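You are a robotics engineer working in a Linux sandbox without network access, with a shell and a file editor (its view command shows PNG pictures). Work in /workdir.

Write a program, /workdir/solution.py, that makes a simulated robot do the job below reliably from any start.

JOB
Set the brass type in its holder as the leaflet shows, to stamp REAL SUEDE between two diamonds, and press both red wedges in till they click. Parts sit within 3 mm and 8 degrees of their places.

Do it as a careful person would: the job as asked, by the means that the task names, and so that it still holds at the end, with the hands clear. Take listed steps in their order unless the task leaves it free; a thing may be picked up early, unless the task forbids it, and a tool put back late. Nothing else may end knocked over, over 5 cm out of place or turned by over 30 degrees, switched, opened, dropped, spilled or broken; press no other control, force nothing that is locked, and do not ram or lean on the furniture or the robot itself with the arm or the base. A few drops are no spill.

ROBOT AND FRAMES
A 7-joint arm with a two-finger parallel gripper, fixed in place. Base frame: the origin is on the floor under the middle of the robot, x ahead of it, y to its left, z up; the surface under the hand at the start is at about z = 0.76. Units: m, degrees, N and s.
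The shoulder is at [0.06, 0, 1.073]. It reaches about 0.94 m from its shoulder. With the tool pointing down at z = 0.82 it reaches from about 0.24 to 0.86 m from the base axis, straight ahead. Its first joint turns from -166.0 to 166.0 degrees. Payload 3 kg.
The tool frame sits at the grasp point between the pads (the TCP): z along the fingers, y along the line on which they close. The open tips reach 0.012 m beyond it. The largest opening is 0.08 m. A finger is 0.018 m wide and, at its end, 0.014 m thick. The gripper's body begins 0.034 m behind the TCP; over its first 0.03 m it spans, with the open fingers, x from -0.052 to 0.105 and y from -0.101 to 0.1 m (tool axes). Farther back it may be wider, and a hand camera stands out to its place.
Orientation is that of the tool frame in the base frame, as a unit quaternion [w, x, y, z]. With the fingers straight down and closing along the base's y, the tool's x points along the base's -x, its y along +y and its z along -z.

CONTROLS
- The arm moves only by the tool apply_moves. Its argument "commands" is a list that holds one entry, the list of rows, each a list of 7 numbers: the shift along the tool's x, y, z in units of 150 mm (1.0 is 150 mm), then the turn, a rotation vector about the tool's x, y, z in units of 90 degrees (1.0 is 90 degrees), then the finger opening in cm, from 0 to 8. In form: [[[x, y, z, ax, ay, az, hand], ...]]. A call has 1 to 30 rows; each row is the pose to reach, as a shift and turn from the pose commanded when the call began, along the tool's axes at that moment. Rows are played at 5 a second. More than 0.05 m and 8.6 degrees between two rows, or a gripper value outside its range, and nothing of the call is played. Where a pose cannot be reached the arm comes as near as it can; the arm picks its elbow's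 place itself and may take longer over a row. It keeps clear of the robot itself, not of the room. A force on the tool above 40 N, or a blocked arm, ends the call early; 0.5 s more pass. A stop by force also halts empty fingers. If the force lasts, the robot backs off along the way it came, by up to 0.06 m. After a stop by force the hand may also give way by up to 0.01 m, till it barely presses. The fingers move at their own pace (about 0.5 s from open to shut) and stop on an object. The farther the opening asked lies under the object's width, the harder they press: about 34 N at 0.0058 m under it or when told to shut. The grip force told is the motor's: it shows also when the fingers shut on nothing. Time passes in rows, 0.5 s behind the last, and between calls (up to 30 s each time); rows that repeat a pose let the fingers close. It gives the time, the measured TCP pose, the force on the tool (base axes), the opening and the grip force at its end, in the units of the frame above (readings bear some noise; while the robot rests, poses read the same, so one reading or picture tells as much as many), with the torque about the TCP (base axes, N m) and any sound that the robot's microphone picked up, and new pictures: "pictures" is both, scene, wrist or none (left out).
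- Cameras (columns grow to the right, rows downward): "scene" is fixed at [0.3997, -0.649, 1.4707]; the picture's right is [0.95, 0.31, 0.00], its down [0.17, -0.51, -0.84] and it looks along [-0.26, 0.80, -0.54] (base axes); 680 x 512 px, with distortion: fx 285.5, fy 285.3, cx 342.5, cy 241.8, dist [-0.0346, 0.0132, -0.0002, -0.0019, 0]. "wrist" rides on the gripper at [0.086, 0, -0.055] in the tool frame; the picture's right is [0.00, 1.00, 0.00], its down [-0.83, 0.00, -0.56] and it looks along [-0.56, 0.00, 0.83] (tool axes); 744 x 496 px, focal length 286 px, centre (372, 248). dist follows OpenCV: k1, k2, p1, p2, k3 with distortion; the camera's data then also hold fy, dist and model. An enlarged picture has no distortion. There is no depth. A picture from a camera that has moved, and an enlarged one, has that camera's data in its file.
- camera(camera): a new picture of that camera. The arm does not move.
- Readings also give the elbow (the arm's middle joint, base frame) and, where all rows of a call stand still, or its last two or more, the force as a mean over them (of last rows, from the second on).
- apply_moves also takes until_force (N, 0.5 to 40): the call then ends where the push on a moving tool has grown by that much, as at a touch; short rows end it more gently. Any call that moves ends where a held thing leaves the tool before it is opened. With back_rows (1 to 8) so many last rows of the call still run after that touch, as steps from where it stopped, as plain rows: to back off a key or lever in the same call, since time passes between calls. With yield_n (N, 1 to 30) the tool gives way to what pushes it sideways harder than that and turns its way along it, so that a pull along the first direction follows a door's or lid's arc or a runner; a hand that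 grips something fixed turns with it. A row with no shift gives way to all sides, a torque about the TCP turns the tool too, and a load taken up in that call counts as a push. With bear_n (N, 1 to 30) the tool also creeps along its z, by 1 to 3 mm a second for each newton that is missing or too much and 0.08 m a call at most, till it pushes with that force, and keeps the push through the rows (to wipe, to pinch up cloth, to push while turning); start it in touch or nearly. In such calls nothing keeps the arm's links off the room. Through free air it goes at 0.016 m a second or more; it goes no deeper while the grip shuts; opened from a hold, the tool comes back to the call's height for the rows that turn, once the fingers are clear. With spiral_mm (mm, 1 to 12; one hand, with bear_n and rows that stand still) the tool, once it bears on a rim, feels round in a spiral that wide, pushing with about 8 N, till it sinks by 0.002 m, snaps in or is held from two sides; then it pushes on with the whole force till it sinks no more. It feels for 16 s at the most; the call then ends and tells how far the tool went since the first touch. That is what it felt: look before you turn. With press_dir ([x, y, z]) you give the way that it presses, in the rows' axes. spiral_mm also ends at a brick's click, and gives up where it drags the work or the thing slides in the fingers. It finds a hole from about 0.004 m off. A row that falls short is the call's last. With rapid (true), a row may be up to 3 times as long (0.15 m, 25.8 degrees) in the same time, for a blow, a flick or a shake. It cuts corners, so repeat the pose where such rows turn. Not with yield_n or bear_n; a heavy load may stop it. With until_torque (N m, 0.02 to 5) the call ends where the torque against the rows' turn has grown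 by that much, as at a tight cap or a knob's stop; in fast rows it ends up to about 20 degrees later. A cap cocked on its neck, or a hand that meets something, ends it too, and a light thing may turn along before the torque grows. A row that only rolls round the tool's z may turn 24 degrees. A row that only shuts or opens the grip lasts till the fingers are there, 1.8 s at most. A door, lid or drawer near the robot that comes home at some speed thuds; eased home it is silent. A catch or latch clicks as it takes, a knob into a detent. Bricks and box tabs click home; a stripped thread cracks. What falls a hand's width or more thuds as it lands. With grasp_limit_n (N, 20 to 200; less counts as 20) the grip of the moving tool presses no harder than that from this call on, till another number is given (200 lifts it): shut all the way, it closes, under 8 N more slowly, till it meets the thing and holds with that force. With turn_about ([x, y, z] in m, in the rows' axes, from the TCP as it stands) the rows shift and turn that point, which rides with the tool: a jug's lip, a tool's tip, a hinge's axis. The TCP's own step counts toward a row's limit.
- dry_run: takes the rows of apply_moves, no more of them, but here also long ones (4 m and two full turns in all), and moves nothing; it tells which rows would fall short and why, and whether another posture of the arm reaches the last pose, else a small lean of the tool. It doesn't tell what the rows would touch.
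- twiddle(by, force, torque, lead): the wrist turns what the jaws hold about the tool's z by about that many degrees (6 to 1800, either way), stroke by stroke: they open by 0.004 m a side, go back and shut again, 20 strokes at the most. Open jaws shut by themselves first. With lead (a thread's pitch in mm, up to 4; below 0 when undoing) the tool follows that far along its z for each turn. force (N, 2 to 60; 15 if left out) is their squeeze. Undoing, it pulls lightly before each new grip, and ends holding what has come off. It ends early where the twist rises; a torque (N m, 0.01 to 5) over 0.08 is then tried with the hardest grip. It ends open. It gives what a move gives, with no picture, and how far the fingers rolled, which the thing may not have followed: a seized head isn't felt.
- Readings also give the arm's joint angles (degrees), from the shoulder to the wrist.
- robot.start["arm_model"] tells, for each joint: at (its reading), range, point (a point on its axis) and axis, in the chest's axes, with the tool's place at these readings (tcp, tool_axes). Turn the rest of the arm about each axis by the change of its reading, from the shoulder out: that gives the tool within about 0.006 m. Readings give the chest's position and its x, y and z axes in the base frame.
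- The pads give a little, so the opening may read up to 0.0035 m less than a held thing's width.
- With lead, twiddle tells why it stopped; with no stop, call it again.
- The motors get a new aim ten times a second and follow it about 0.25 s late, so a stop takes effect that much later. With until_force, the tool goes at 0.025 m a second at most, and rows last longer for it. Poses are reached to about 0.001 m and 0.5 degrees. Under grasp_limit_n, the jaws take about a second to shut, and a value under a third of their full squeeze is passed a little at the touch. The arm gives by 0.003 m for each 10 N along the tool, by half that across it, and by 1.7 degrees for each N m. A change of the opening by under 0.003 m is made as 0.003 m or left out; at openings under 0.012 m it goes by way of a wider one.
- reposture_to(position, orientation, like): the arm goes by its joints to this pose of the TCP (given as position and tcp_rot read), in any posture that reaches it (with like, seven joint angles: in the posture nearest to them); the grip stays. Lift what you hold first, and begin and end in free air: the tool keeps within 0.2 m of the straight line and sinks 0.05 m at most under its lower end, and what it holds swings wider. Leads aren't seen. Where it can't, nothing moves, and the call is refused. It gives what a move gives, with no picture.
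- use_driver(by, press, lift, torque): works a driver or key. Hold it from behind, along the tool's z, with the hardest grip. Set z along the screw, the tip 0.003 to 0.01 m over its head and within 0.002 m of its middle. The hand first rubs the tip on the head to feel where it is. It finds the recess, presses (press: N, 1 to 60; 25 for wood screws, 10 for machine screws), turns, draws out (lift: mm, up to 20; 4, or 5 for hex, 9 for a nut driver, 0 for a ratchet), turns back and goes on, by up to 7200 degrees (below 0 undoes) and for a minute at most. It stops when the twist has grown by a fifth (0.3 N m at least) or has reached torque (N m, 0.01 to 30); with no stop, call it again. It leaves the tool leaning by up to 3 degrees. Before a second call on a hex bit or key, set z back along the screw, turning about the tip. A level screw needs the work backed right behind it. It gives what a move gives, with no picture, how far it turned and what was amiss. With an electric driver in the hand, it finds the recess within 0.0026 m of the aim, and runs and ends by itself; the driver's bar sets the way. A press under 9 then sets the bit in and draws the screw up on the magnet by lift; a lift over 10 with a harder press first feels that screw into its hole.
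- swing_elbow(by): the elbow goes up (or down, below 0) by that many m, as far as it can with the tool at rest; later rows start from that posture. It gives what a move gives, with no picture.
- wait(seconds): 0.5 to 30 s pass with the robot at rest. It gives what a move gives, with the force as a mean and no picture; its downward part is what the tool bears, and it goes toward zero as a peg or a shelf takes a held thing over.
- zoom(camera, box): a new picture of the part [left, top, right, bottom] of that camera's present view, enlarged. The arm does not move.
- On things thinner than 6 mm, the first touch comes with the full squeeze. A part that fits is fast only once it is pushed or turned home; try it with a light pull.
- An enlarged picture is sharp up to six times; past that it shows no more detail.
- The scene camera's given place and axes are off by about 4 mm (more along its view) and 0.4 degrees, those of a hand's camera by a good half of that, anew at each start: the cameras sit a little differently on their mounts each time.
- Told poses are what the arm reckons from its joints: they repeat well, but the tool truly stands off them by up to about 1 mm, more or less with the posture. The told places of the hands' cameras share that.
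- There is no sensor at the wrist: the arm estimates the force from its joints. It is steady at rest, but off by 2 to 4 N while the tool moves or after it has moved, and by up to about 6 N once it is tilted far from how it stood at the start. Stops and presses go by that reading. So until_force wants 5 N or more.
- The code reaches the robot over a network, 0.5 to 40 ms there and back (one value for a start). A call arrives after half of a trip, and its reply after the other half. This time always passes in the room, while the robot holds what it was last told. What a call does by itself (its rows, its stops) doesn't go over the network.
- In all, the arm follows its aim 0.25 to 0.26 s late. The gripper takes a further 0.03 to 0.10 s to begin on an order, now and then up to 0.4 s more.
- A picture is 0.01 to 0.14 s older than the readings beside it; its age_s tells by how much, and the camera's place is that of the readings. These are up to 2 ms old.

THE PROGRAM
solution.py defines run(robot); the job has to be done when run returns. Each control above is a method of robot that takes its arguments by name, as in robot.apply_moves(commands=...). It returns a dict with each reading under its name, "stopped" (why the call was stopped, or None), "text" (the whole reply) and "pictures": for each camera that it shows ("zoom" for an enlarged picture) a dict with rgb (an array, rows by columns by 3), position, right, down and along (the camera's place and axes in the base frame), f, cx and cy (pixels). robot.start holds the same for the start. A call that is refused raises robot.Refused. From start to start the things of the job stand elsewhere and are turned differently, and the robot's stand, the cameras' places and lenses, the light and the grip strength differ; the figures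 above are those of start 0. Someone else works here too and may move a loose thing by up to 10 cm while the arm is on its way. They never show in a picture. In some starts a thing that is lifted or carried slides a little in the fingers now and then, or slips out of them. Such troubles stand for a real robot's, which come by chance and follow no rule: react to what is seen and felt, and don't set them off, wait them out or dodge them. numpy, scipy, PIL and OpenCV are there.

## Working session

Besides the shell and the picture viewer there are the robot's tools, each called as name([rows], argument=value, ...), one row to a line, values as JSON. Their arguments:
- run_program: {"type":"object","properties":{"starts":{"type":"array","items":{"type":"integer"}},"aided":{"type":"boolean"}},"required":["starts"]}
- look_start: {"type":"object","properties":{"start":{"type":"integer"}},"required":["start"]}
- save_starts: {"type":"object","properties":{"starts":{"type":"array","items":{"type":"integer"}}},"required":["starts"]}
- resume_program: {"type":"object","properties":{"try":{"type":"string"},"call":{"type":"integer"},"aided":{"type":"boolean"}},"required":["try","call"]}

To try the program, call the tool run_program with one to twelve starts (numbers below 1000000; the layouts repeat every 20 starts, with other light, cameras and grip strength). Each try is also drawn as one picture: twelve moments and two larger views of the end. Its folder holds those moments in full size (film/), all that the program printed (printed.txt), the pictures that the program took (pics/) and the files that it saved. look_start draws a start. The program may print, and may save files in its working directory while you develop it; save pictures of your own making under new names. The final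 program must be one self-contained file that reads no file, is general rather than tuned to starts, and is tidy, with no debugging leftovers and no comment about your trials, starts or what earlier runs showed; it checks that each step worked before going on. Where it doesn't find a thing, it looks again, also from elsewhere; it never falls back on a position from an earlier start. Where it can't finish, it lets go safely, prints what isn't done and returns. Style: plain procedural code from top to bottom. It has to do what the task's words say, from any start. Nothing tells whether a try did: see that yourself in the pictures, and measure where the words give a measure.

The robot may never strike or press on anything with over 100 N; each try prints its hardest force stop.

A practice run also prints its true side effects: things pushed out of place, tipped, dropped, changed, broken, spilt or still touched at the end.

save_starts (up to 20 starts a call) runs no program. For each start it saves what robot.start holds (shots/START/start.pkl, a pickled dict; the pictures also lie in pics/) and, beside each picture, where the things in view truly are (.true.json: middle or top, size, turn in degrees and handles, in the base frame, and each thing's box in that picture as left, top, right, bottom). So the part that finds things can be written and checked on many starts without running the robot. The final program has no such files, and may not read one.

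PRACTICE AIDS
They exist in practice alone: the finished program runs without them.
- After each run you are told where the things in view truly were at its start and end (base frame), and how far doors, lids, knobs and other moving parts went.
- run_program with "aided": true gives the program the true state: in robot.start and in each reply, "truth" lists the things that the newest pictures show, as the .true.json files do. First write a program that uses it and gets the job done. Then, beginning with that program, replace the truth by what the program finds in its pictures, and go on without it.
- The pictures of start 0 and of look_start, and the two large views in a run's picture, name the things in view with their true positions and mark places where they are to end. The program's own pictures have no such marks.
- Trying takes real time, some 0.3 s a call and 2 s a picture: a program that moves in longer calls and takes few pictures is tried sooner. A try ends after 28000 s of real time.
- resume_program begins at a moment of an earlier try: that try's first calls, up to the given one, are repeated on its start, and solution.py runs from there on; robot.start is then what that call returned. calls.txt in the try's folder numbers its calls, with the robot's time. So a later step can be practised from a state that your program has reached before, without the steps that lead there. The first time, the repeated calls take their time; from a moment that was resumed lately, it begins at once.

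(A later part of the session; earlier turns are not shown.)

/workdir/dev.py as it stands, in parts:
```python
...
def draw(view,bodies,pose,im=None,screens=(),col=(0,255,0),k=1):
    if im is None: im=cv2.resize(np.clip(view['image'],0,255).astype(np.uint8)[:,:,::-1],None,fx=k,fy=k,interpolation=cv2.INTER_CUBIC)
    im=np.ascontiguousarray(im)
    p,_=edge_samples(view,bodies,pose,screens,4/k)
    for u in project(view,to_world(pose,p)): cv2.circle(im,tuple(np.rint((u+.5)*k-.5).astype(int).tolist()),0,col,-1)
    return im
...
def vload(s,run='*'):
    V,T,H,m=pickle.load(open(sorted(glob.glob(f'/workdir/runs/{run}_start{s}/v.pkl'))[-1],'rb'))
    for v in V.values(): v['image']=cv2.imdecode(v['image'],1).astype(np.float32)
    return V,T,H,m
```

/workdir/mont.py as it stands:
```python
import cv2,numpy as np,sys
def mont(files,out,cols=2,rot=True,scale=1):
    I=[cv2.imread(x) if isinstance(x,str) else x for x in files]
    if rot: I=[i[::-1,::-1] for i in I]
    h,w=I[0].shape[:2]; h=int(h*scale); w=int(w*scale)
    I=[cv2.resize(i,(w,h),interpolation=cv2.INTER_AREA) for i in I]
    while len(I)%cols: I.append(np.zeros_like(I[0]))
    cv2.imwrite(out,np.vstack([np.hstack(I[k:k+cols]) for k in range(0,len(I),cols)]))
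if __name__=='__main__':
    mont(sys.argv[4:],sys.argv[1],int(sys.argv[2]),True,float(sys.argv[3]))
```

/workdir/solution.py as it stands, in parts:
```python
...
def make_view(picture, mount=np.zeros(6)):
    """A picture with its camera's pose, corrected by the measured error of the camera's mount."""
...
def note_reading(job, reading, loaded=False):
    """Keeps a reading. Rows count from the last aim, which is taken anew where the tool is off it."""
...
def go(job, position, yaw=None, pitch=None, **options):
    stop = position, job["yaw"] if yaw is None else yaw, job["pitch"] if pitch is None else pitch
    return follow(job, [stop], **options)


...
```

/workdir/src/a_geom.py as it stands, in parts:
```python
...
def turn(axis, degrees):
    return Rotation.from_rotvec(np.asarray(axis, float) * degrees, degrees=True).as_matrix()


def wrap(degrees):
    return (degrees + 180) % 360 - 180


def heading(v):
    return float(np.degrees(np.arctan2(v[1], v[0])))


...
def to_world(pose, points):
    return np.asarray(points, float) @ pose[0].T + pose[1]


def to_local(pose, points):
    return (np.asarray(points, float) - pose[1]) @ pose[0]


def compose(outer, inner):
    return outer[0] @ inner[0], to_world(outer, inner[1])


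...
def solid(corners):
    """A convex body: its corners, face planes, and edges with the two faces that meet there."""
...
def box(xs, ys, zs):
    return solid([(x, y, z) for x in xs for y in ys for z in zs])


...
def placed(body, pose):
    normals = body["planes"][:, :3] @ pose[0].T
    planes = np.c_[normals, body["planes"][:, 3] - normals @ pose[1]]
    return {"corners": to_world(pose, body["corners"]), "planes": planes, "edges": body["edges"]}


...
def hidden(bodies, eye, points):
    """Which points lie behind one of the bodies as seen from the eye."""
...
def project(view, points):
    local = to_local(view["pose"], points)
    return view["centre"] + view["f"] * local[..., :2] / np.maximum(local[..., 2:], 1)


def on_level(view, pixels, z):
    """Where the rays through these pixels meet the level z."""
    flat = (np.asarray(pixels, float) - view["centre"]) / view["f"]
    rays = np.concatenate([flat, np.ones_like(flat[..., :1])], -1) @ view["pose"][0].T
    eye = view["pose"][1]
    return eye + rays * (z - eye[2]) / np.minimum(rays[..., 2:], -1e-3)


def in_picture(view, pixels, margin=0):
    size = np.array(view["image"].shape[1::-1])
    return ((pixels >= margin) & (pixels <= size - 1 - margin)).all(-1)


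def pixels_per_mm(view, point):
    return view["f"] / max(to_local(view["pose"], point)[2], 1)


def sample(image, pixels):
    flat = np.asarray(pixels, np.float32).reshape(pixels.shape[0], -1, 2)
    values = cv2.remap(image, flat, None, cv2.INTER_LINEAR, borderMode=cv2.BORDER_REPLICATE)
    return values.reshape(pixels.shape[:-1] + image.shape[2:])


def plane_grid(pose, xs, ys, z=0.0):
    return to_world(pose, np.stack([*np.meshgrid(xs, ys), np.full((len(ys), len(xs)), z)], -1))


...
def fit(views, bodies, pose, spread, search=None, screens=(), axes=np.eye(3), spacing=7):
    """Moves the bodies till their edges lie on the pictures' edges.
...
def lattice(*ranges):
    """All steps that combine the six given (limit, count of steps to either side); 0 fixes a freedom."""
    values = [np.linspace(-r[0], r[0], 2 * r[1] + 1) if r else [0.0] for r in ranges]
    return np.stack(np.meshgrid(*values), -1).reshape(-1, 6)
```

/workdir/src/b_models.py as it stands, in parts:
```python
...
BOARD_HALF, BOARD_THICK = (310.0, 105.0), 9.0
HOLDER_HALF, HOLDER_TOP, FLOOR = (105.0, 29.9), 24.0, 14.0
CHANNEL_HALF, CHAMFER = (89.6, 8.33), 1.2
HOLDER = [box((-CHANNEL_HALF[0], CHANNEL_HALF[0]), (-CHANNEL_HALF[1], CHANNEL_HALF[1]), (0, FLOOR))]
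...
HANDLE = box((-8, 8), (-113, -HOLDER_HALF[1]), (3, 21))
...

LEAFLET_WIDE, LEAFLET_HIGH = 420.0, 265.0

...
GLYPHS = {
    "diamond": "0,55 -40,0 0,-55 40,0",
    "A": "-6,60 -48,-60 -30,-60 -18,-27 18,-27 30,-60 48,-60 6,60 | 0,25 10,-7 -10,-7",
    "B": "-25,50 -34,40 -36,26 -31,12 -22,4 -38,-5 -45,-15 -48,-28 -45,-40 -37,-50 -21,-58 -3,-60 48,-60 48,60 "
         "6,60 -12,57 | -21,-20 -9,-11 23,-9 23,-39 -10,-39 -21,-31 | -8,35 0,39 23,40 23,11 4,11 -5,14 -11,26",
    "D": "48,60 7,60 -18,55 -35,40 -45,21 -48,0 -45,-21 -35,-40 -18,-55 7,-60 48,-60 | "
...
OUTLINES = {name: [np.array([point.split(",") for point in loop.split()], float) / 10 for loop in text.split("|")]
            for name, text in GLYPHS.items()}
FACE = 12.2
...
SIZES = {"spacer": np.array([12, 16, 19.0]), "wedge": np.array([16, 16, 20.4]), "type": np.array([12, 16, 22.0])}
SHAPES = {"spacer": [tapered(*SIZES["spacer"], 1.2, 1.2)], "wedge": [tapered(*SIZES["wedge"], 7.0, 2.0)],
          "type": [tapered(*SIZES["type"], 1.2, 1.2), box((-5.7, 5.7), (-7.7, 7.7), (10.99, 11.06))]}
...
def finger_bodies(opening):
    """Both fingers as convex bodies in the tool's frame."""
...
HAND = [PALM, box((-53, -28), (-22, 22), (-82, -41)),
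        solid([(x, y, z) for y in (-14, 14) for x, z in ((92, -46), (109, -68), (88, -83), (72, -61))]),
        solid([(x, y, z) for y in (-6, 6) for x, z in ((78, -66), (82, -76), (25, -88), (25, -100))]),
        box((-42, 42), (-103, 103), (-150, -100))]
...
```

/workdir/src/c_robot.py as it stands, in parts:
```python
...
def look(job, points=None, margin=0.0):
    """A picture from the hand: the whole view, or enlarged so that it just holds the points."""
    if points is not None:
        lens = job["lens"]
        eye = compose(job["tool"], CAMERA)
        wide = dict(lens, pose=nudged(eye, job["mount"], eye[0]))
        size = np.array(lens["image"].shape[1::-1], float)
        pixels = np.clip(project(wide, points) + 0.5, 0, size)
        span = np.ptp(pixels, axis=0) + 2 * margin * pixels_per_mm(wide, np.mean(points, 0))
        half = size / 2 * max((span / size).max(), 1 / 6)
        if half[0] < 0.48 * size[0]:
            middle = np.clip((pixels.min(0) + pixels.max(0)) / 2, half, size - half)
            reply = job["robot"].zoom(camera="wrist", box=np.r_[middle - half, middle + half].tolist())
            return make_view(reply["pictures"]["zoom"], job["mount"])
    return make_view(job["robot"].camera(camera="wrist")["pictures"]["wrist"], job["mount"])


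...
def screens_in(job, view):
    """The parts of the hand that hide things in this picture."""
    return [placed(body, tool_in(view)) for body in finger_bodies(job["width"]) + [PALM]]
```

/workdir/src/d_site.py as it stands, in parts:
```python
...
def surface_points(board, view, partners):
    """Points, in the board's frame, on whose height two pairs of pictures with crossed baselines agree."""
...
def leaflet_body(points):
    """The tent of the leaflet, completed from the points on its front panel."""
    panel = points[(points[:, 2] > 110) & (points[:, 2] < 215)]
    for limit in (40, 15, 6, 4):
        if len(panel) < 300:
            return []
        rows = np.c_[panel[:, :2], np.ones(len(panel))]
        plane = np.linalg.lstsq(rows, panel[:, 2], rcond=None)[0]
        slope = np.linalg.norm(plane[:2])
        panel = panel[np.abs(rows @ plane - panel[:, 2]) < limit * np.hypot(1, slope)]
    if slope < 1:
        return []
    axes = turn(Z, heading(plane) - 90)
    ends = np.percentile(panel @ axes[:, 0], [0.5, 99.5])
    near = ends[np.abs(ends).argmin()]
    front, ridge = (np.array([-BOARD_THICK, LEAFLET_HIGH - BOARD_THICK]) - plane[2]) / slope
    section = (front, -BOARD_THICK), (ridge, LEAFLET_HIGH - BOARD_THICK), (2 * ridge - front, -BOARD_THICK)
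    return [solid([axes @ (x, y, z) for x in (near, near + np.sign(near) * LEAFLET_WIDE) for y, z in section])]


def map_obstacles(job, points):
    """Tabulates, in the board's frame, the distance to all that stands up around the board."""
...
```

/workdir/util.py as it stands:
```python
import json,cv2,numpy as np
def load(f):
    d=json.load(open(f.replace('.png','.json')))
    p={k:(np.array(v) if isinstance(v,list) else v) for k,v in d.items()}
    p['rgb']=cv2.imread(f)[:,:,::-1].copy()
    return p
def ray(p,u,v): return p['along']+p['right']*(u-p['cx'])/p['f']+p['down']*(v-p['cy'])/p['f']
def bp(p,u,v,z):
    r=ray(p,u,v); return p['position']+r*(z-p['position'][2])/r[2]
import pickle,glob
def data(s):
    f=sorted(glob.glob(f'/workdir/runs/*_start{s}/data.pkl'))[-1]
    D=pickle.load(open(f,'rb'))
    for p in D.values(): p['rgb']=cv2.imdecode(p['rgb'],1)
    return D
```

View /tmp/a.png

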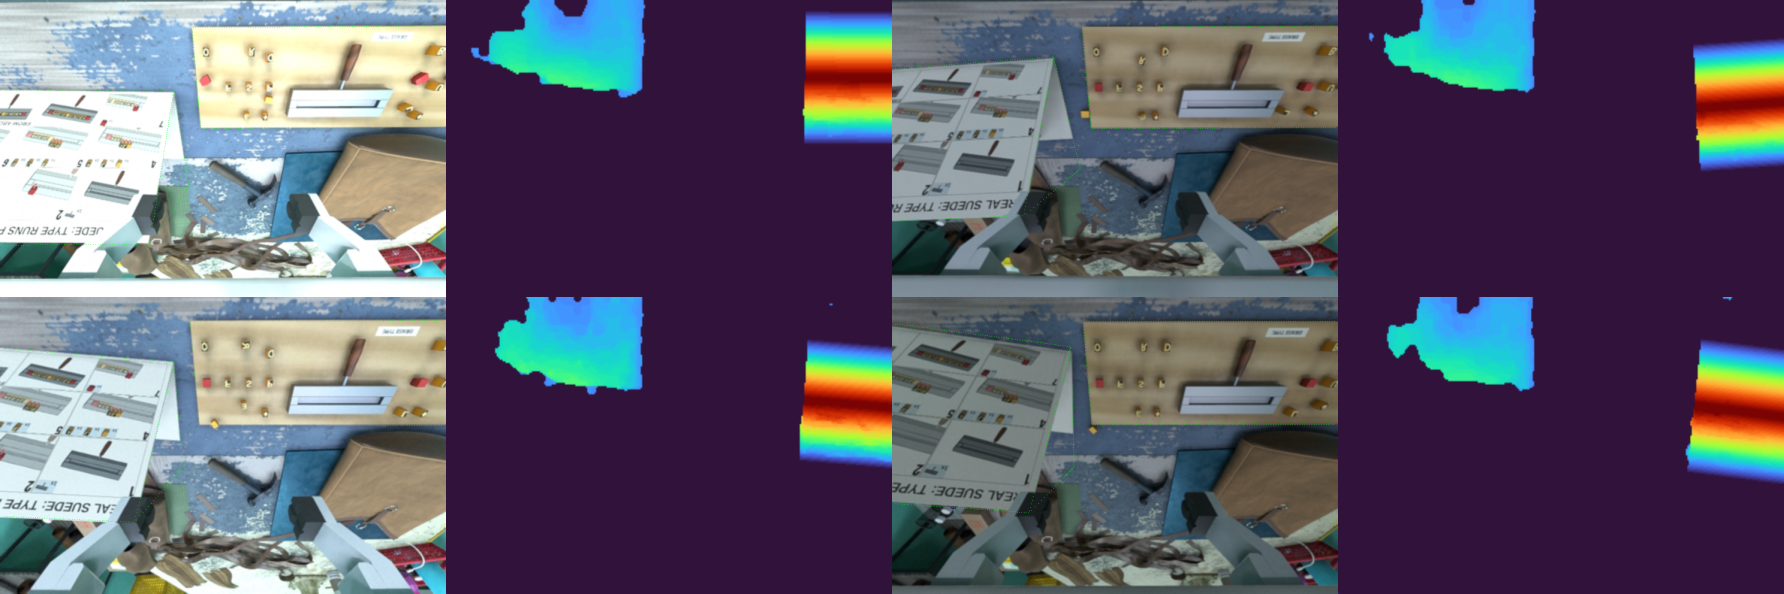

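```bash
cd /workdir && python3 - <<'EOF'
s=open('src/b_models.py').read()
s=s.replace('LEAFLET_WIDE, LEAFLET_HIGH = 420.0, 265.0','LEAFLET_WIDE, LEAFLET_DEEP, LEAFLET_HIGH = 420.0, 196.0, 265.0')
open('src/b_models.py','w').write(s)
s=open('src/d_site.py').read()
s=s.replace('(2 * ridge - front, -BOARD_THICK)','(front + LEAFLET_DEEP, -BOARD_THICK)')
open('src/d_site.py','w').write(s)
EOF
cat > src/e_pieces.py <<'EOF'


# ---------------------------------------------------------------- seeing the pieces

STANDING, RESTS = np.eye(3), (turn(X, 180), turn(X, 90), turn(Y, 90))


def furniture(job):
    return [placed(body, job["holder"]) for body in HOLDER + [HANDLE]]


def body_of(piece):
    """The box that holds a piece, letter and all."""
    wide, deep, high = SIZES[piece["name"]] / 2
    top = FACE if piece["name"] not in ("spacer", "wedge") else high
    return placed(box((-wide, wide), (-deep, deep), (-high, top)), piece["pose"])


def colour_cues(job, view):
    """Two maps from -1 to 1: how brassy and how red each pixel is, next to the board's wood."""
    red, green, blue = np.moveaxis(np.log((view["image"] + 8) / (job["wood"] + 8)), -1, 0)
    brassy = np.clip((np.minimum(green - blue, red - blue) - 0.2) / 0.12, -1, 1)
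    ruddy = np.clip((np.minimum(red - green, 0.85 - (green - blue)) - 0.4) / 0.15, -1, 1)
    return np.minimum(brassy, -ruddy).astype(np.float32), ruddy.astype(np.float32)


def covered(view, bodies, margin=0.0):
    """The pixels that the bodies take up, with a margin in mm."""
    mask = np.zeros(view["image"].shape[:2], np.uint8)
    for body in bodies:
        if (to_local(view["pose"], body["corners"])[:, 2] > 5).all():
            hull = cv2.convexHull(np.rint(project(view, body["corners"])).astype(np.int32))
            cv2.fillConvexPoly(mask, hull, 1)
            cv2.polylines(mask, [hull], True, 1, 1 + int(2 * margin * pixels_per_mm(view, body["corners"][0])))
    return mask > 0


def levels_under(job, point):
    """The heights, over the board, of the surfaces that a piece at this point may rest on."""
    on_board = np.abs(to_local(job["board"], point)[:2]) - BOARD_HALF
    x, y = np.abs(to_local(job["holder"], point)[:2])
    levels = [-BOARD_THICK] if on_board.max() > 2 else []
    if on_board.max() < 3 and max(x - HOLDER_HALF[0], y - HOLDER_HALF[1]) > 2:
        levels.append(0.0)
    if max(x - HOLDER_HALF[0], y - HOLDER_HALF[1]) < 3:
        levels.append(HOLDER_TOP)
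    if x < CHANNEL_HALF[0] and y < 5:
        levels.append(FLOOR)
    if x < CHANNEL_HALF[0] and y < 11 and job["set"]:
        levels.append(FLOOR + SIZES["type"][2] / 2 + FACE)
    return levels


def face_pattern(name, grain):
    """A type's face inside its rim: the letter 1, the dark ground 0, at grain mm per pixel."""
    half = np.array([int(5.5 / grain), int(7.5 / grain)])
    fine = np.zeros((2 * half[::-1] + 1) * 8, np.uint8)
    cv2.fillPoly(fine, [np.rint((loop / grain + half + 0.5) * 8 - 0.5).astype(np.int32) for loop in OUTLINES[name]], 1)
    coarse = cv2.resize(fine.astype(np.float32), None, fx=1 / 8, fy=1 / 8, interpolation=cv2.INTER_AREA)
    return cv2.GaussianBlur(coarse, (0, 0), 0.7)


PATTERNS = {grain: {name: face_pattern(name, grain) for name in GLYPHS} for grain in (0.5, 0.2)}


def read_face(view, pose, reach, turns, grain):
    """The letter that fits best within reach of the pose's face, after one of the turns: (match, name, pose)."""
    best = -1.0, "type", pose
    xs, ys = (np.arange(-int((half + reach) / grain), int((half + reach) / grain) + 1) * grain for half in (5.5, 7.5))
    for angle in turns:
        frame = pose[0] @ turn(Z, angle), pose[1]
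        face = np.ascontiguousarray(sample(view["image"], project(view, plane_grid(frame, xs, ys, FACE)))[..., 1])
        for name, pattern in PATTERNS[grain].items():
            _, match, _, (column, row) = cv2.minMaxLoc(cv2.matchTemplate(face, pattern, cv2.TM_CCOEFF_NORMED))
            if match > best[0]:
                shift = xs[column + pattern.shape[1] // 2], ys[row + pattern.shape[0] // 2], 0
                best = match, name, (frame[0], to_world(frame, shift))
    return best


def standing_letter(job, view, point, screens):
    """The upright type near a point at the height of its middle: (match, name, pose)."""
    match, name, pose = read_face(view, (np.eye(3), point), 13, np.arange(0, 360, 7.5), 0.5)
    if match < 0.6:
        return match, name, pose
    pose = fit([view], SHAPES[name], pose, (1, 1, 0, 0, 0, 4), lattice((0.6, 2), (0.6, 2), 0, 0, 0, (4.5, 3)),
               screens, spacing=3)[0]
    return read_face(view, pose, 0.6, (0, 180), 0.2)


def plain_piece(view, cue, name, axes, point, screens, floor):
    """Fits a piece, resting with these axes but for its yaw, to colour and edges: (score, pose)."""
    scale = min(1.0, 2.0 / pixels_per_mm(view, point))
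    half = int(30 * scale * pixels_per_mm(view, point))
    offsets = np.arange(-half, half + 1) / scale
    middle = project(view, point)
    patch = sample(cue, middle + np.stack(np.meshgrid(offsets, offsets), -1))
    found = []
    for yaw in np.arange(0, 180, 7.5):
        corners = to_world((turn(Z, yaw) @ axes, point), SHAPES[name][0]["corners"])
        corners[:, 2] = np.maximum(corners[:, 2], floor)
        size = int(0.62 * half)
        shape = np.zeros((2 * size + 1, 2 * size + 1), np.float32)
        outline = np.rint(((project(view, corners) - middle) * scale + size) * 16).astype(np.int32)
        cv2.fillConvexPoly(shape, cv2.convexHull(outline), 1, shift=4)
        _, total, _, at = cv2.minMaxLoc(cv2.matchTemplate(patch, shape, cv2.TM_CCORR))
        overlap = (total + shape.sum()) / (shape.sum() + max(shape.sum(), np.maximum(patch, 0).sum()))
        found.append((total, yaw, middle + (np.array(at) + size - half) / scale, overlap))
    found.sort(key=lambda entry: -entry[0])
    best = -1.0, None
    for _, yaw, pixel, overlap in found[:4]:
        for flip in (0, 180) if abs(axes[2, 2]) < 0.5 else (0,):
            pose = turn(Z, yaw + flip) @ axes, on_level(view, pixel, point[2])
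            pose, share, _ = fit([view], SHAPES[name], pose, (1.5, 1.5, 0, 0, 0, 5),
                                 lattice((2, 4), (2, 4), 0, 0, 0, (6, 3)), screens, spacing=4)
            if share + 0.5 * overlap > best[0]:
                best = share + 0.5 * overlap, pose
    return best


def identify(job, view, pixel, others):
    """The piece that shows at a pixel, as its name, pose and how well that fits; or None."""
    base = job["holder"][1][2]
    hand, solids = screens_in(job, view), [body_of(piece) for piece in others]
    screens = furniture(job) + solids + hand
    levels = {level for z in (0, 35) for dx, dy in ((0, 0), (6, 6), (6, -6), (-6, 6), (-6, -6))
              for level in levels_under(job, on_level(view, pixel, base + z) + [dx, dy, 0])}
    found = []

    def offer(score, name, pose, level):
        apart = all(np.linalg.norm(pose[1] - other["pose"][1]) > 9 for other in others)
        if apart and level in levels_under(job, pose[1]):
            found.append({"name": name, "pose": pose, "level": level, "score": score})

    for level in levels:
        match, name, pose = standing_letter(job, view, on_level(view, pixel, base + level + 11), screens)
        if match > 0.8:
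            pose, share, _ = fit([view], SHAPES[name], pose, (0.5, 0.5, 0, 0, 0, 1), None, screens, spacing=3)
            offer(match + share, name, pose, level)
    if not found:
        brassy, ruddy = colour_cues(job, view)
        is_red = sample(ruddy, pixel[None])[0] > sample(brassy, pixel[None])[0]
        cue = np.where(covered(view, solids + hand + furniture(job)[-1:]), np.float32(0), ruddy if is_red else brassy)
        for level in levels:
            for name in ("wedge",) if is_red else ("spacer", "type"):
                for axes in (STANDING, *RESTS)[name == "type":4 - is_red]:
                    point = on_level(view, pixel, base + level + np.abs(axes[2]) @ SIZES[name] / 2)
                    score, pose = plain_piece(view, cue, name, axes, point, screens,
                                              base + (HOLDER_TOP if level == FLOOR else level))
                    offer(score, name, pose, level)
    return max(found, key=lambda piece: piece["score"], default=None)


def unexplained(job, view, pieces, margin=2.5):
    """The middles of brassy or red patches that none of the pieces accounts for, largest first."""
    known = [body_of(piece) for piece in pieces] + furniture(job)[-1:] + screens_in(job, view)
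    mask = (np.maximum(*colour_cues(job, view)) > 0.7) & ~covered(view, known, margin)
    labels, count = ndimage.label(ndimage.binary_opening(mask))
    depth, spots = ndimage.distance_transform_edt(mask), []
    for label, area in enumerate(np.bincount(labels.ravel())[1:], 1):
        pixel = np.array(np.unravel_index(np.where(labels == label, depth, 0).argmax(), mask.shape)[::-1], float)
        point = on_level(view, pixel, job["holder"][1][2] + 8)
        area /= pixels_per_mm(view, point) ** 2
        if 14 < area < 1500 and not hidden(job["leaflet"], view["pose"][1], point[None])[0]:
            spots.append((area, point))
    return [point for _, point in sorted(spots, key=lambda spot: -spot[0])]
EOF
cat > t15.py <<'EOF'
from dev import *
def mkjob(V,H,m):
    B=compose(H,(np.eye(3),np.array([0,-35,0.])))
    job={'holder':H,'board':B,'set':[],'width':80,'mount':m}
    P=np.vstack([surface_points(B,V[f'r{i}'],[V[f'x{i}'],V[f'y{i}']]) for i in (2,)]); map_obstacles(job,P)
    job['wood']=np.median(sample(V['r1']['image'],project(V['r1'],plane_grid(B,np.arange(-280,280,5.),np.arange(-90,20,5.)))),axis=(0,1))
    return job
if __name__=='__main__':
  I=[]
  for s in map(int,sys.argv[1:]):
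    V,T,H,m=vload(s); job=mkjob(V,H,m); pieces=[]; t=time.time(); tried=[]
    for i in range(3):
        v=V[f's{i}']
        while True:
            sp=[p for p in unexplained(job,v,pieces) if all(np.linalg.norm(p-q)>8 for q in tried) and abs(to_local(H,p)[0]-250*(i-1))<150]
            if not sp: break
            p=sp[0]; z=[w for n,w in V.items() if n[:2]==f'z{i}' and in_picture(w,project(w,p),70)]
            w=z[0] if z else v
            pc=identify(job,w,project(w,p),pieces)
            if pc is None or pc['score']<.6: tried.append(p); print('  rej',to_local(H,p),pc and (pc['name'],pc['score']))
            else:
                pieces.append(pc); c=pc['pose'][1]; tt=min(T,key=lambda t:np.linalg.norm(np.array(t['centre'])*1000-c))
                print(s,pc['name'],'z' if z else '-',round(pc['score'],2),to_local(H,c),'up',pc['pose'][0][:,2].round(1),'|',tt['name'],tt['tilt'],(c-np.array(tt['centre'])*1000).round(1),round(wrap(heading(pc['pose'][0][:,0])-tt['yaw'])))
    print(len(pieces),time.time()-t)
EOF
python3 t15.py 21 24 25 34
```

```text
21 wedge - 1.22 [-162.56  -48.03    8.  ] up [-1.   0.1 -0. ] | red locking wedge 90 [-1.2  0.   0.3] -94
21 L z 1.6 [-165.     13.24   11.  ] up [-0. -0.  1.] | letter l type 0 [-0.7  0.2 -0.7] 0
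21 diamond z 1.66 [-198.8    31.54   11.  ] up [-0. -0.  1.] | diamond type 0 [-0.8  1.  -0.7] 0
21 B z 1.71 [-155.88 -100.26   11.  ] up [-0.  0.  1.] | letter b type 0 [-0.3  0.3 -0.7] 0
21 spacer - 0.65 [-196.93  -41.46    9.5 ] up [ 0. -0.  1.] | letter u type 0 [-3.9 -6.1 -2.2] 75
21 spacer - 0.8 [-228.7   -54.92    9.5 ] up [-0.  0.  1.] | letter e type 0 [-2.9 -2.2 -2.2] 175
21 spacer - 0.74 [-282.35  -40.79    9.5 ] up [ 0. -0.  1.] | letter a type 0 [-4.  -6.4 -2.2] 101
21 E z 1.68 [-209.78  -81.29   11.  ] up [-0. -0.  1.] | letter e type 0 [-0.1  0.7 -0.7] 0
21 spacer - 1.26 [149.8   -7.23   9.5 ] up [-0. -0.  1.] | blank spacer 0 [-1.   0.7  0.8] 0
21 spacer - 0.84 [152.38 -36.29   8.  ] up [0.3 1.  0. ] | blank spacer 0 [-19.6 -21.8  -0.7] 127
21 wedge - 1.18 [289.83 -47.81   8.  ] up [-1.   0.3 -0. ] | red locking wedge 90 [-0.3  0.1  0.3] -95
21 diamond z 1.59 [154.98  30.05  11.  ] up [ 0. -0.  1.] | diamond type 0 [-1.  -0.6 -0.7] 0
21 E z 1.56 [197.73  30.36  11.  ] up [-0. -0.  1.] | letter e type 0 [-0.5  0.5 -0.7] 0
21 D z 1.6 [161.69 -91.71  11.  ] up [ 0. -0.  1.] | letter d type 0 [-0.1 -0.6 -0.7] 0
21 S - 1.57 [197.38 -35.34  11.  ] up [0. 0. 1.] | letter s type 0 [-0.1  0.2 -0.7] 0
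21 R z 1.54 [ 197.64 -101.7    11.  ] up [0. 0. 1.] | letter r type 0 [-0.7 -0.  -0.7] 0
21 F - 1.54 [240.38 -35.42  11.  ] up [0. 0. 1.] | letter f type 0 [-0.6  0.8 -0.7] -1
21 O z 1.61 [ 283.71 -101.66   11.  ] up [ 0. -0.  1.] | letter o type 0 [-0.6  0.3 -0.7] -180
18 3.165785789489746
24 wedge z 1.34 [-154.54  -34.64   10.2 ] up [-0.  0.  1.] | red locking wedge 0 [-0.6 -0.7 -0.2] 90
24 L z 1.69 [-136.51   20.35   11.  ] up [-0.  0.  1.] | letter l type 0 [-1.  -0.5 -1.4] 1
24 diamond z 1.66 [-202.54   21.39   11.  ] up [-0.  0.  1.] | diamond type 0 [-1.1 -0.1 -1.4] 180
24 B z 1.75 [-154.44 -100.53   11.  ] up [0. 0. 1.] | letter b type 0 [-1.  -0.5 -1.4] 0
24 U - 1.57 [-197.79  -34.43   11.  ] up [-0.  0.  1.] | letter u type 0 [-1.1 -0.  -1.4] -2
24 E - 1.62 [-240.6   -34.58   11.  ] up [-0.  0.  1.] | letter e type 0 [-1.5 -0.9 -1.4] 0
24 A z 1.71 [-279.49  -20.55   11.  ] up [0. 0. 1.] | letter a type 0 [-1.2 -0.6 -1.4] 0
24 spacer z 1.18 [320.51  31.14  -3.  ] up [ 0.7 -0.7 -0. ] | blank spacer 90 [-1.6  0.7 -0.4] 104
24 wedge - 1.29 [283.62 -35.58  10.2 ] up [-0.  0.  1.] | red locking wedge 0 [-1.8  0.4 -0.2] 90
24 E z 1.67 [185.63  30.36  11.  ] up [-0. -0.  1.] | letter e type 0 [-1.7  0.3 -1.4] 0
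24 P - 1.51 [154.52 -35.47  11.  ] up [-0.  0.  1.] | letter s type 0 [-32.2  30.6  -1.4] 1
24 diamond z 1.66 [154.71  30.33  11.  ] up [-0. -0.  1.] | diamond type 0 [-1.6  0.1 -1.4] -180
24 S - 1.64 [197.64 -35.35  11.  ] up [0. 0. 1.] | letter s type 0 [-1.5  0.3 -1.4] 0
24 F - 1.53 [240.91 -35.33  11.  ] up [0. 0. 1.] | letter f type 0 [-0.9 -0.2 -1.4] -2
24 R z 1.74 [196.7  -86.57  11.  ] up [0. 0. 1.] | letter r type 0 [-1.4 -0.4 -1.4] 0
24 D z 1.76 [ 154.68 -101.59   11.  ] up [0. 0. 1.] | letter d type 0 [-1.7 -0.3 -1.4] 0
16 2.6216509342193604
25 type - 1.07 [-333.58  -36.32   -3.  ] up [-0.7  0.7  0. ] | letter a type 90 [-0.4 -0.3  0.1] 133
25 wedge z 1.35 [-155.34  -33.83   10.2 ] up [-0. -0.  1.] | red locking wedge 0 [0.1 1.  0.3] 90
25 L z 1.73 [-155.29   32.19   11.  ] up [-0.  0.  1.] | letter l type 0 [-0.4  0.9 -0.9] 0
25 diamond z 1.71 [-198.23   32.24   11.  ] up [ 0. -0.  1.] | diamond type 0 [ 0.1  0.2 -0.9] 0
25 B z 1.78 [-155.31  -99.77   11.  ] up [-0.  0.  1.] | letter b type 0 [-0.3  0.2 -0.9] 0
25 U - 1.52 [-198.38  -34.06   11.  ] up [-0. -0.  1.] | letter u type 0 [-0.7  0.2 -0.9] -3
25 E - 1.55 [-241.29  -34.18   11.  ] up [-0. -0.  1.] | letter e type 0 [-0.3  0.3 -0.9] -2
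25 E z 1.78 [-198.27  -99.74   11.  ] up [ 0. -0.  1.] | letter e type 0 [ 0.2  0.4 -0.9] 0
25 wedge - 1.31 [283.21 -35.86  10.2 ] up [-0.  0.  1.] | red locking wedge 0 [-0.6  1.1  0.3] 90
25 spacer - 1.31 [270.23  59.1    9.5 ] up [-0. -0.  1.] | blank spacer 0 [-1.   0.8  0.6] 180
25 diamond z 1.62 [154.45  29.67  11.  ] up [-0. -0.  1.] | diamond type 0 [-1.   0.3 -0.9] -179
25 E z 1.69 [204.36  11.92  11.  ] up [-0. -0.  1.] | letter e type 0 [-1.1  0.6 -0.9] 0
25 D z 1.78 [161.27 -89.99  11.  ] up [ 0. -0.  1.] | letter d type 0 [-0.4  0.4 -0.9] 0
25 P - 1.48 [154.   -35.57  11.  ] up [-0.  0.  1.] | letter s type 0 [-31.3  31.2  -0.9] 1
25 S - 1.6 [197.15 -35.59  11.  ] up [-0.  0.  1.] | letter s type 0 [-0.6  0.9 -0.9] 0
25 F - 1.48 [239.85 -36.09  11.  ] up [-0. -0.  1.] | letter f type 0 [-0.6  0.5 -0.9] 4
16 2.4900479316711426
34 wedge - 1.29 [-155.2   -35.43   10.2 ] up [-0. -0.  1.] | red locking wedge 0 [-0.  -0.2  0.6] 90
34 L z 1.7 [-154.86   30.54   11.  ] up [-0.  0.  1.] | letter l type 0 [ 1.  -0.9 -0.6] 0
34 diamond z 1.68 [-210.79   13.57   11.  ] up [0. 0. 1.] | diamond type 0 [ 0.5 -0.3 -0.6] 0
34 A - 1.48 [-284.04  -35.6    11.  ] up [ 0. -0.  1.] | letter a type 0 [ 0.9 -0.1 -0.6] 2
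34 U - 1.51 [-198.11  -35.32   11.  ] up [-0. -0.  1.] | letter u type 0 [ 0.8  0.2 -0.6] -1
34 E - 1.53 [-241.33  -35.61   11.  ] up [-0. -0.  1.] | letter e type 0 [ 0.1 -0.4 -0.6] 0
34 wedge - 1.28 [283.98 -34.69  10.2 ] up [-0.  0.  1.] | red locking wedge 0 [ 0.6 -0.7  0.6] 90
34 spacer - 1.11 [307.13  81.06   0.5 ] up [-0. -0.  1.] | blank spacer 0 [ 0.9 -0.4  0.9] -173
34 diamond z 1.61 [155.52  30.89  11.  ] up [-0. -0.  1.] | diamond type 0 [ 0.3 -0.5 -0.6] -180
34 P - 1.48 [155.28 -34.6   11.  ] up [ 0. -0.  1.] | letter s type 0 [-29.2  30.5  -0.6] -1
34 E z 1.69 [198.37  31.22  11.  ] up [-0.  0.  1.] | letter e type 0 [ 0.8 -0.6 -0.6] 0
34 D z 1.75 [ 155.44 -100.79   11.  ] up [0. 0. 1.] | letter d type 0 [ 1.  -0.4 -0.6] 0
34 S - 1.59 [198.15 -34.54  11.  ] up [0. 0. 1.] | letter s type 0 [ 1.1  0.2 -0.6] 0
34 F - 1.52 [240.38 -34.4   11.  ] up [0. 0. 1.] | letter f type 0 [-0.   0.3 -0.6] 2
34 R z 1.74 [ 198.42 -100.75   11.  ] up [0. 0. 1.] | letter r type 0 [ 0.4 -0.8 -0.6] 0
15 2.072577476501465
```

```bash
cd /workdir && for f in runs/00[2-6]*/pics/*zoom.json; do python3 -c "
import json,sys
d=json.load(open('$f'))
if d['position'][2]>1.4: print('$f',round(d['f']))"; done
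```

```text
runs/003_start0/pics/001_zoom.json 647
```

```bash
cd /workdir && cat > e4.py <<'EOF'
import pickle
def pack(v): return dict(v,image=cv2.imencode('.png',v['image'].round().astype(np.uint8))[1])
def run(robot):
    job={'robot':robot,'yaw':0.0,'pitch':0.0,'opening':80,'mount':np.zeros(6),'aim':(np.eye(3),np.zeros(3)),'lens':make_view(robot.start['pictures']['wrist'])}
    note_reading(job,robot.start); V={}
    sc=make_view(robot.start['pictures']['scene'])
    for yaw,pitch in((0,0),(90,0),(180,0),(-90,0),(0,40),(180,40)):
        go(job,np.array([480,0,1120.]),yaw,pitch)
        u=project(sc,to_world(job['tool'],[0,0,-150]))
        v=make_view(robot.zoom(camera='scene',box=[u[0]-120,u[1]-90,u[0]+120,u[1]+90])['pictures']['zoom']); v['tool']=job['tool']; V[f'{yaw} {pitch}']=pack(v)
        print(job['reading']['joint angles'])
    pickle.dump((V,[],None,None),open('v.pkl','wb'))
EOF
cat src/[a-d]_*.py e4.py > solution.py
```

```text
(no output)
```

run_program(starts=[16])

```text
start 16: the program crashed; ended at 1 s after 2 calls; force stops 0; side effects: none; picture: runs/013_start16/film.png
truly, at the start (base frame, m): diamond type middle [0.279, 0.531, 0.781], turned -45.0 degrees; letter r type middle [0.466, 0.158, 0.781], turned -45.0 degrees; letter e type middle [0.186, 0.462, 0.781], turned -106.0 degrees; letter a type middle [0.172, 0.545, 0.781], turned -45.0 degrees; letter l type middle [0.31, 0.501, 0.781], turned -45.0 degrees; blank spacer middle [0.631, 0.231, 0.778], turned -108.0 degrees; letter s type middle [0.513, 0.205, 0.781], turned -45.0 degrees; letter u type middle [0.232, 0.484, 0.781], turned -45.0 degrees; letter e type middle [0.202, 0.515, 0.781], turned -45.0 degrees; letter d type middle [0.436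, 0.188, 0.781], turned -45.0 degrees; letter e type middle [0.559, 0.251, 0.781], turned -45.0 degrees; diamond type middle [0.542, 0.288, 0.781], turned 83.0 degrees; red locking wedge middle [0.263, 0.454, 0.779], turned -45.0 degrees; red locking wedge middle [0.577, 0.165, 0.777], turned 148.0 degrees; letter o type middle [0.527, 0.097, 0.781], turned -45.0 degrees; letter f type middle [0.543, 0.174, 0.781], turned -45.0 degrees
truly, at the end (base frame, m): diamond type middle [0.279, 0.531, 0.781], turned -45.0 degrees; letter r type middle [0.466, 0.158, 0.781], turned -45.0 degrees; letter e type middle [0.186, 0.462, 0.781], turned -106.0 degrees; letter a type middle [0.172, 0.545, 0.781], turned -45.0 degrees; letter l type middle [0.31, 0.501, 0.781], turned -45.0 degrees; blank spacer middle [0.631, 0.231, 0.778], turned -108.0 degrees; letter s type middle [0.513, 0.205, 0.781], turned -45.0 degrees; letter u type middle [0.232, 0.484, 0.781], turned -45.0 degrees; letter e type middle [0.202, 0.515, 0.781], turned -45.0 degrees; letter d type middle [0.436, 0.188, 0.781], turned -45.0 degrees; letter e type middle [0.559, 0.251, 0.781], turned -45.0 degrees; diamond type middle [0.542, 0.288, 0.781], turned 83.0 degrees; red locking wedge middle [0.263, 0.454, 0.779], turned -45.0 degrees; red locking wedge middle [0.577, 0.165, 0.777], turned 148.0 degrees; letter o type middle [0.527, 0.097, 0.781], turned -45.0 degrees; letter f type middle [0.543, 0.174, 0.781], turned -45.0 degrees
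Traceback (most recent call last):
  File "solution.py", line 646, in run
    v=make_view(robot.zoom(camera='scene',box=[u[0]-120,u[1]-90,u[0]+120,u[1]+90])['pictures']['zoom']); v['tool']=job['tool']; V[f'{yaw} {pitch}']=pack(v)
                ~~~~~~~~~~^^^^^^^^^^^^^^^^^^^^^^^^^^^^^^^^^^^^^^^^^^^^^^^^^^^^^^^^
Refused: -109.4768678232004 is not a number from 0 to 512
```

```bash
cd /workdir && python3 -c "
from dev import *
V,_,_,_=vload(16)
W=solid([(50*np.cos(a),50*np.sin(a),z) for a in np.arange(8)*np.pi/4+np.pi/8 for z in(-100,-290)])
I=[]
for v in V.values():
    im=draw(v,HAND[:-1]+finger_bodies(80),v['tool']); I.append(draw(v,[W],v['tool'],im=im,col=(0,0,255)))
mont(I,'/tmp/a.png',3,False,.9)"
```

```text
Traceback (most recent call last):
  File "<string>", line 3, in <module>
    V,_,_,_=vload(16)
            ~~~~~^^^^
  File "/workdir/dev.py", line 24, in vload
    V,T,H,m=pickle.load(open(sorted(glob.glob(f'/workdir/runs/{run}_start{s}/v.pkl'))[-1],'rb'))
                             ~~~~~~~~~~~~~~~~~~~~~~~~~~~~~~~~~~~~~~~~~~~~~~~~~~~~~~~~^^^^
IndexError: list index out of range
```

View /tmp/a.png

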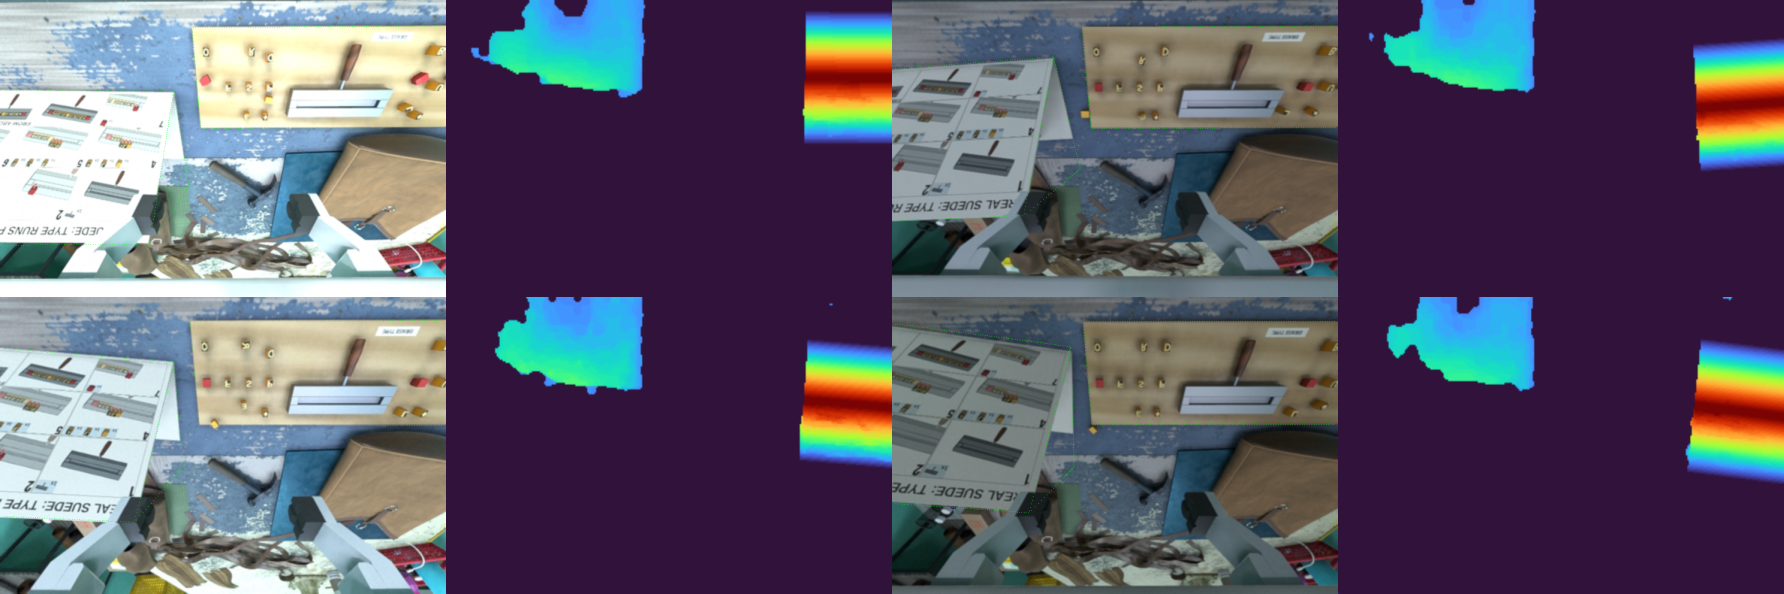

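```bash
cd /workdir && sed -i 's/box=np.r_\[middle - half, middle + half\].tolist())/box=np.r_[middle - half, middle + half].round(2).tolist())/' src/c_robot.py && sed -i 's/np.array(\[480,0,1120.\])/np.array([400,250,930.])/; s/box=\[u\[0\]-120,u\[1\]-90,u\[0\]+120,u\[1\]+90\]/box=[u[0]-80,u[1]-60,u[0]+80,u[1]+60]/; s/(-90,0),/(-60,0),/' e4.py && cat src/[a-d]_*.py e4.py > solution.py
```

```text
(no output)
```

run_program(starts=[0], aided=true)

```text
start 0: the program ran to its end; ended at 25 s after 13 calls; force stops 0; side effects: none; picture: runs/014_start0/film.png
truly, at the start (base frame, m): diamond type middle [0.334, 0.529, 0.781], turned -103.0 degrees; letter r type middle [0.537, 0.158, 0.781], turned -45.0 degrees; letter e type middle [0.257, 0.438, 0.781], turned -45.0 degrees; letter a type middle [0.242, 0.545, 0.781], turned -45.0 degrees; letter l type middle [0.374, 0.489, 0.781], turned 54.0 degrees; blank spacer middle [0.569, 0.135, 0.778], turned -67.0 degrees; letter s type middle [0.583, 0.205, 0.781], turned -45.0 degrees; letter u type middle [0.303, 0.484, 0.781], turned -45.0 degrees; letter e type middle [0.273, 0.515, 0.781], turned -45.0 degrees; letter d type middle [0.506, 0.188, 0.781], turned -45.0 degrees; letter e type middle [0.63, 0.251, 0.781], turned -45.0 degrees; diamond type middle [0.6, 0.282, 0.781], turned -45.0 degrees; red locking wedge middle [0.334, 0.454, 0.779], turned -45.0 degrees; red locking wedge middle [0.649, 0.165, 0.777], turned 86.0 degrees; letter b type middle [0.287, 0.407, 0.781], turned -45.0 degrees; type holder middle [0.439, 0.34, 0.781], turned -45.0 degrees
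truly, at the end (base frame, m): diamond type middle [0.334, 0.529, 0.781], turned -103.0 degrees; letter r type middle [0.537, 0.158, 0.781], turned -45.0 degrees; letter e type middle [0.257, 0.438, 0.781], turned -45.0 degrees; letter a type middle [0.242, 0.545, 0.781], turned -45.0 degrees; letter l type middle [0.374, 0.489, 0.781], turned 54.0 degrees; blank spacer middle [0.569, 0.135, 0.778], turned -67.0 degrees; letter s type middle [0.583, 0.205, 0.781], turned -45.0 degrees; letter u type middle [0.303, 0.484, 0.781], turned -45.0 degrees; letter e type middle [0.273, 0.515, 0.781], turned -45.0 degrees; letter d type middle [0.506, 0.188, 0.781], turned -45.0 degrees; letter e type middle [0.63, 0.251, 0.781], turned -45.0 degrees; diamond type middle [0.6, 0.282, 0.781], turned -45.0 degrees; red locking wedge middle [0.334, 0.454, 0.779], turned -45.0 degrees; red locking wedge middle [0.649, 0.165, 0.777], turned 86.0 degrees; type board middle [0.443, 0.345, 0.764], turned -45.0 degrees; type holder middle [0.439, 0.34, 0.781], turned -45.0 degrees
[49.5, -7.8, -13.7, 151.2, -2.8, 36.6, 38.2]
[59.0, -8.3, -23.3, 151.0, -5.4, 36.9, -50.0]
[64.8, -8.7, -29.2, 151.2, -7.4, 36.8, -138.4]
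[42.1, -7.6, -5.9, 151.1, -1.6, 36.5, 97.7]
[47.1, 11.9, -19.2, 125.5, 21.1, 81.1, 16.4]
[52.8, -10.9, -16.8, 157.8, -94.8, 24.9, -57.5]
```

```bash
cd /workdir && python3 -c "
from dev import *
V,_,_,_=vload(0)
W=solid([(50*np.cos(a),50*np.sin(a),z) for a in np.arange(8)*np.pi/4+np.pi/8 for z in(-100,-290)])
I=[]
for v in V.values():
    im=draw(v,HAND[:-1]+finger_bodies(80),v['tool']); I.append(draw(v,[W],v['tool'],im=im,col=(0,0,255)))
mont(I,'/tmp/a.png',3,False,.9)"
```

```text
(no output)
```

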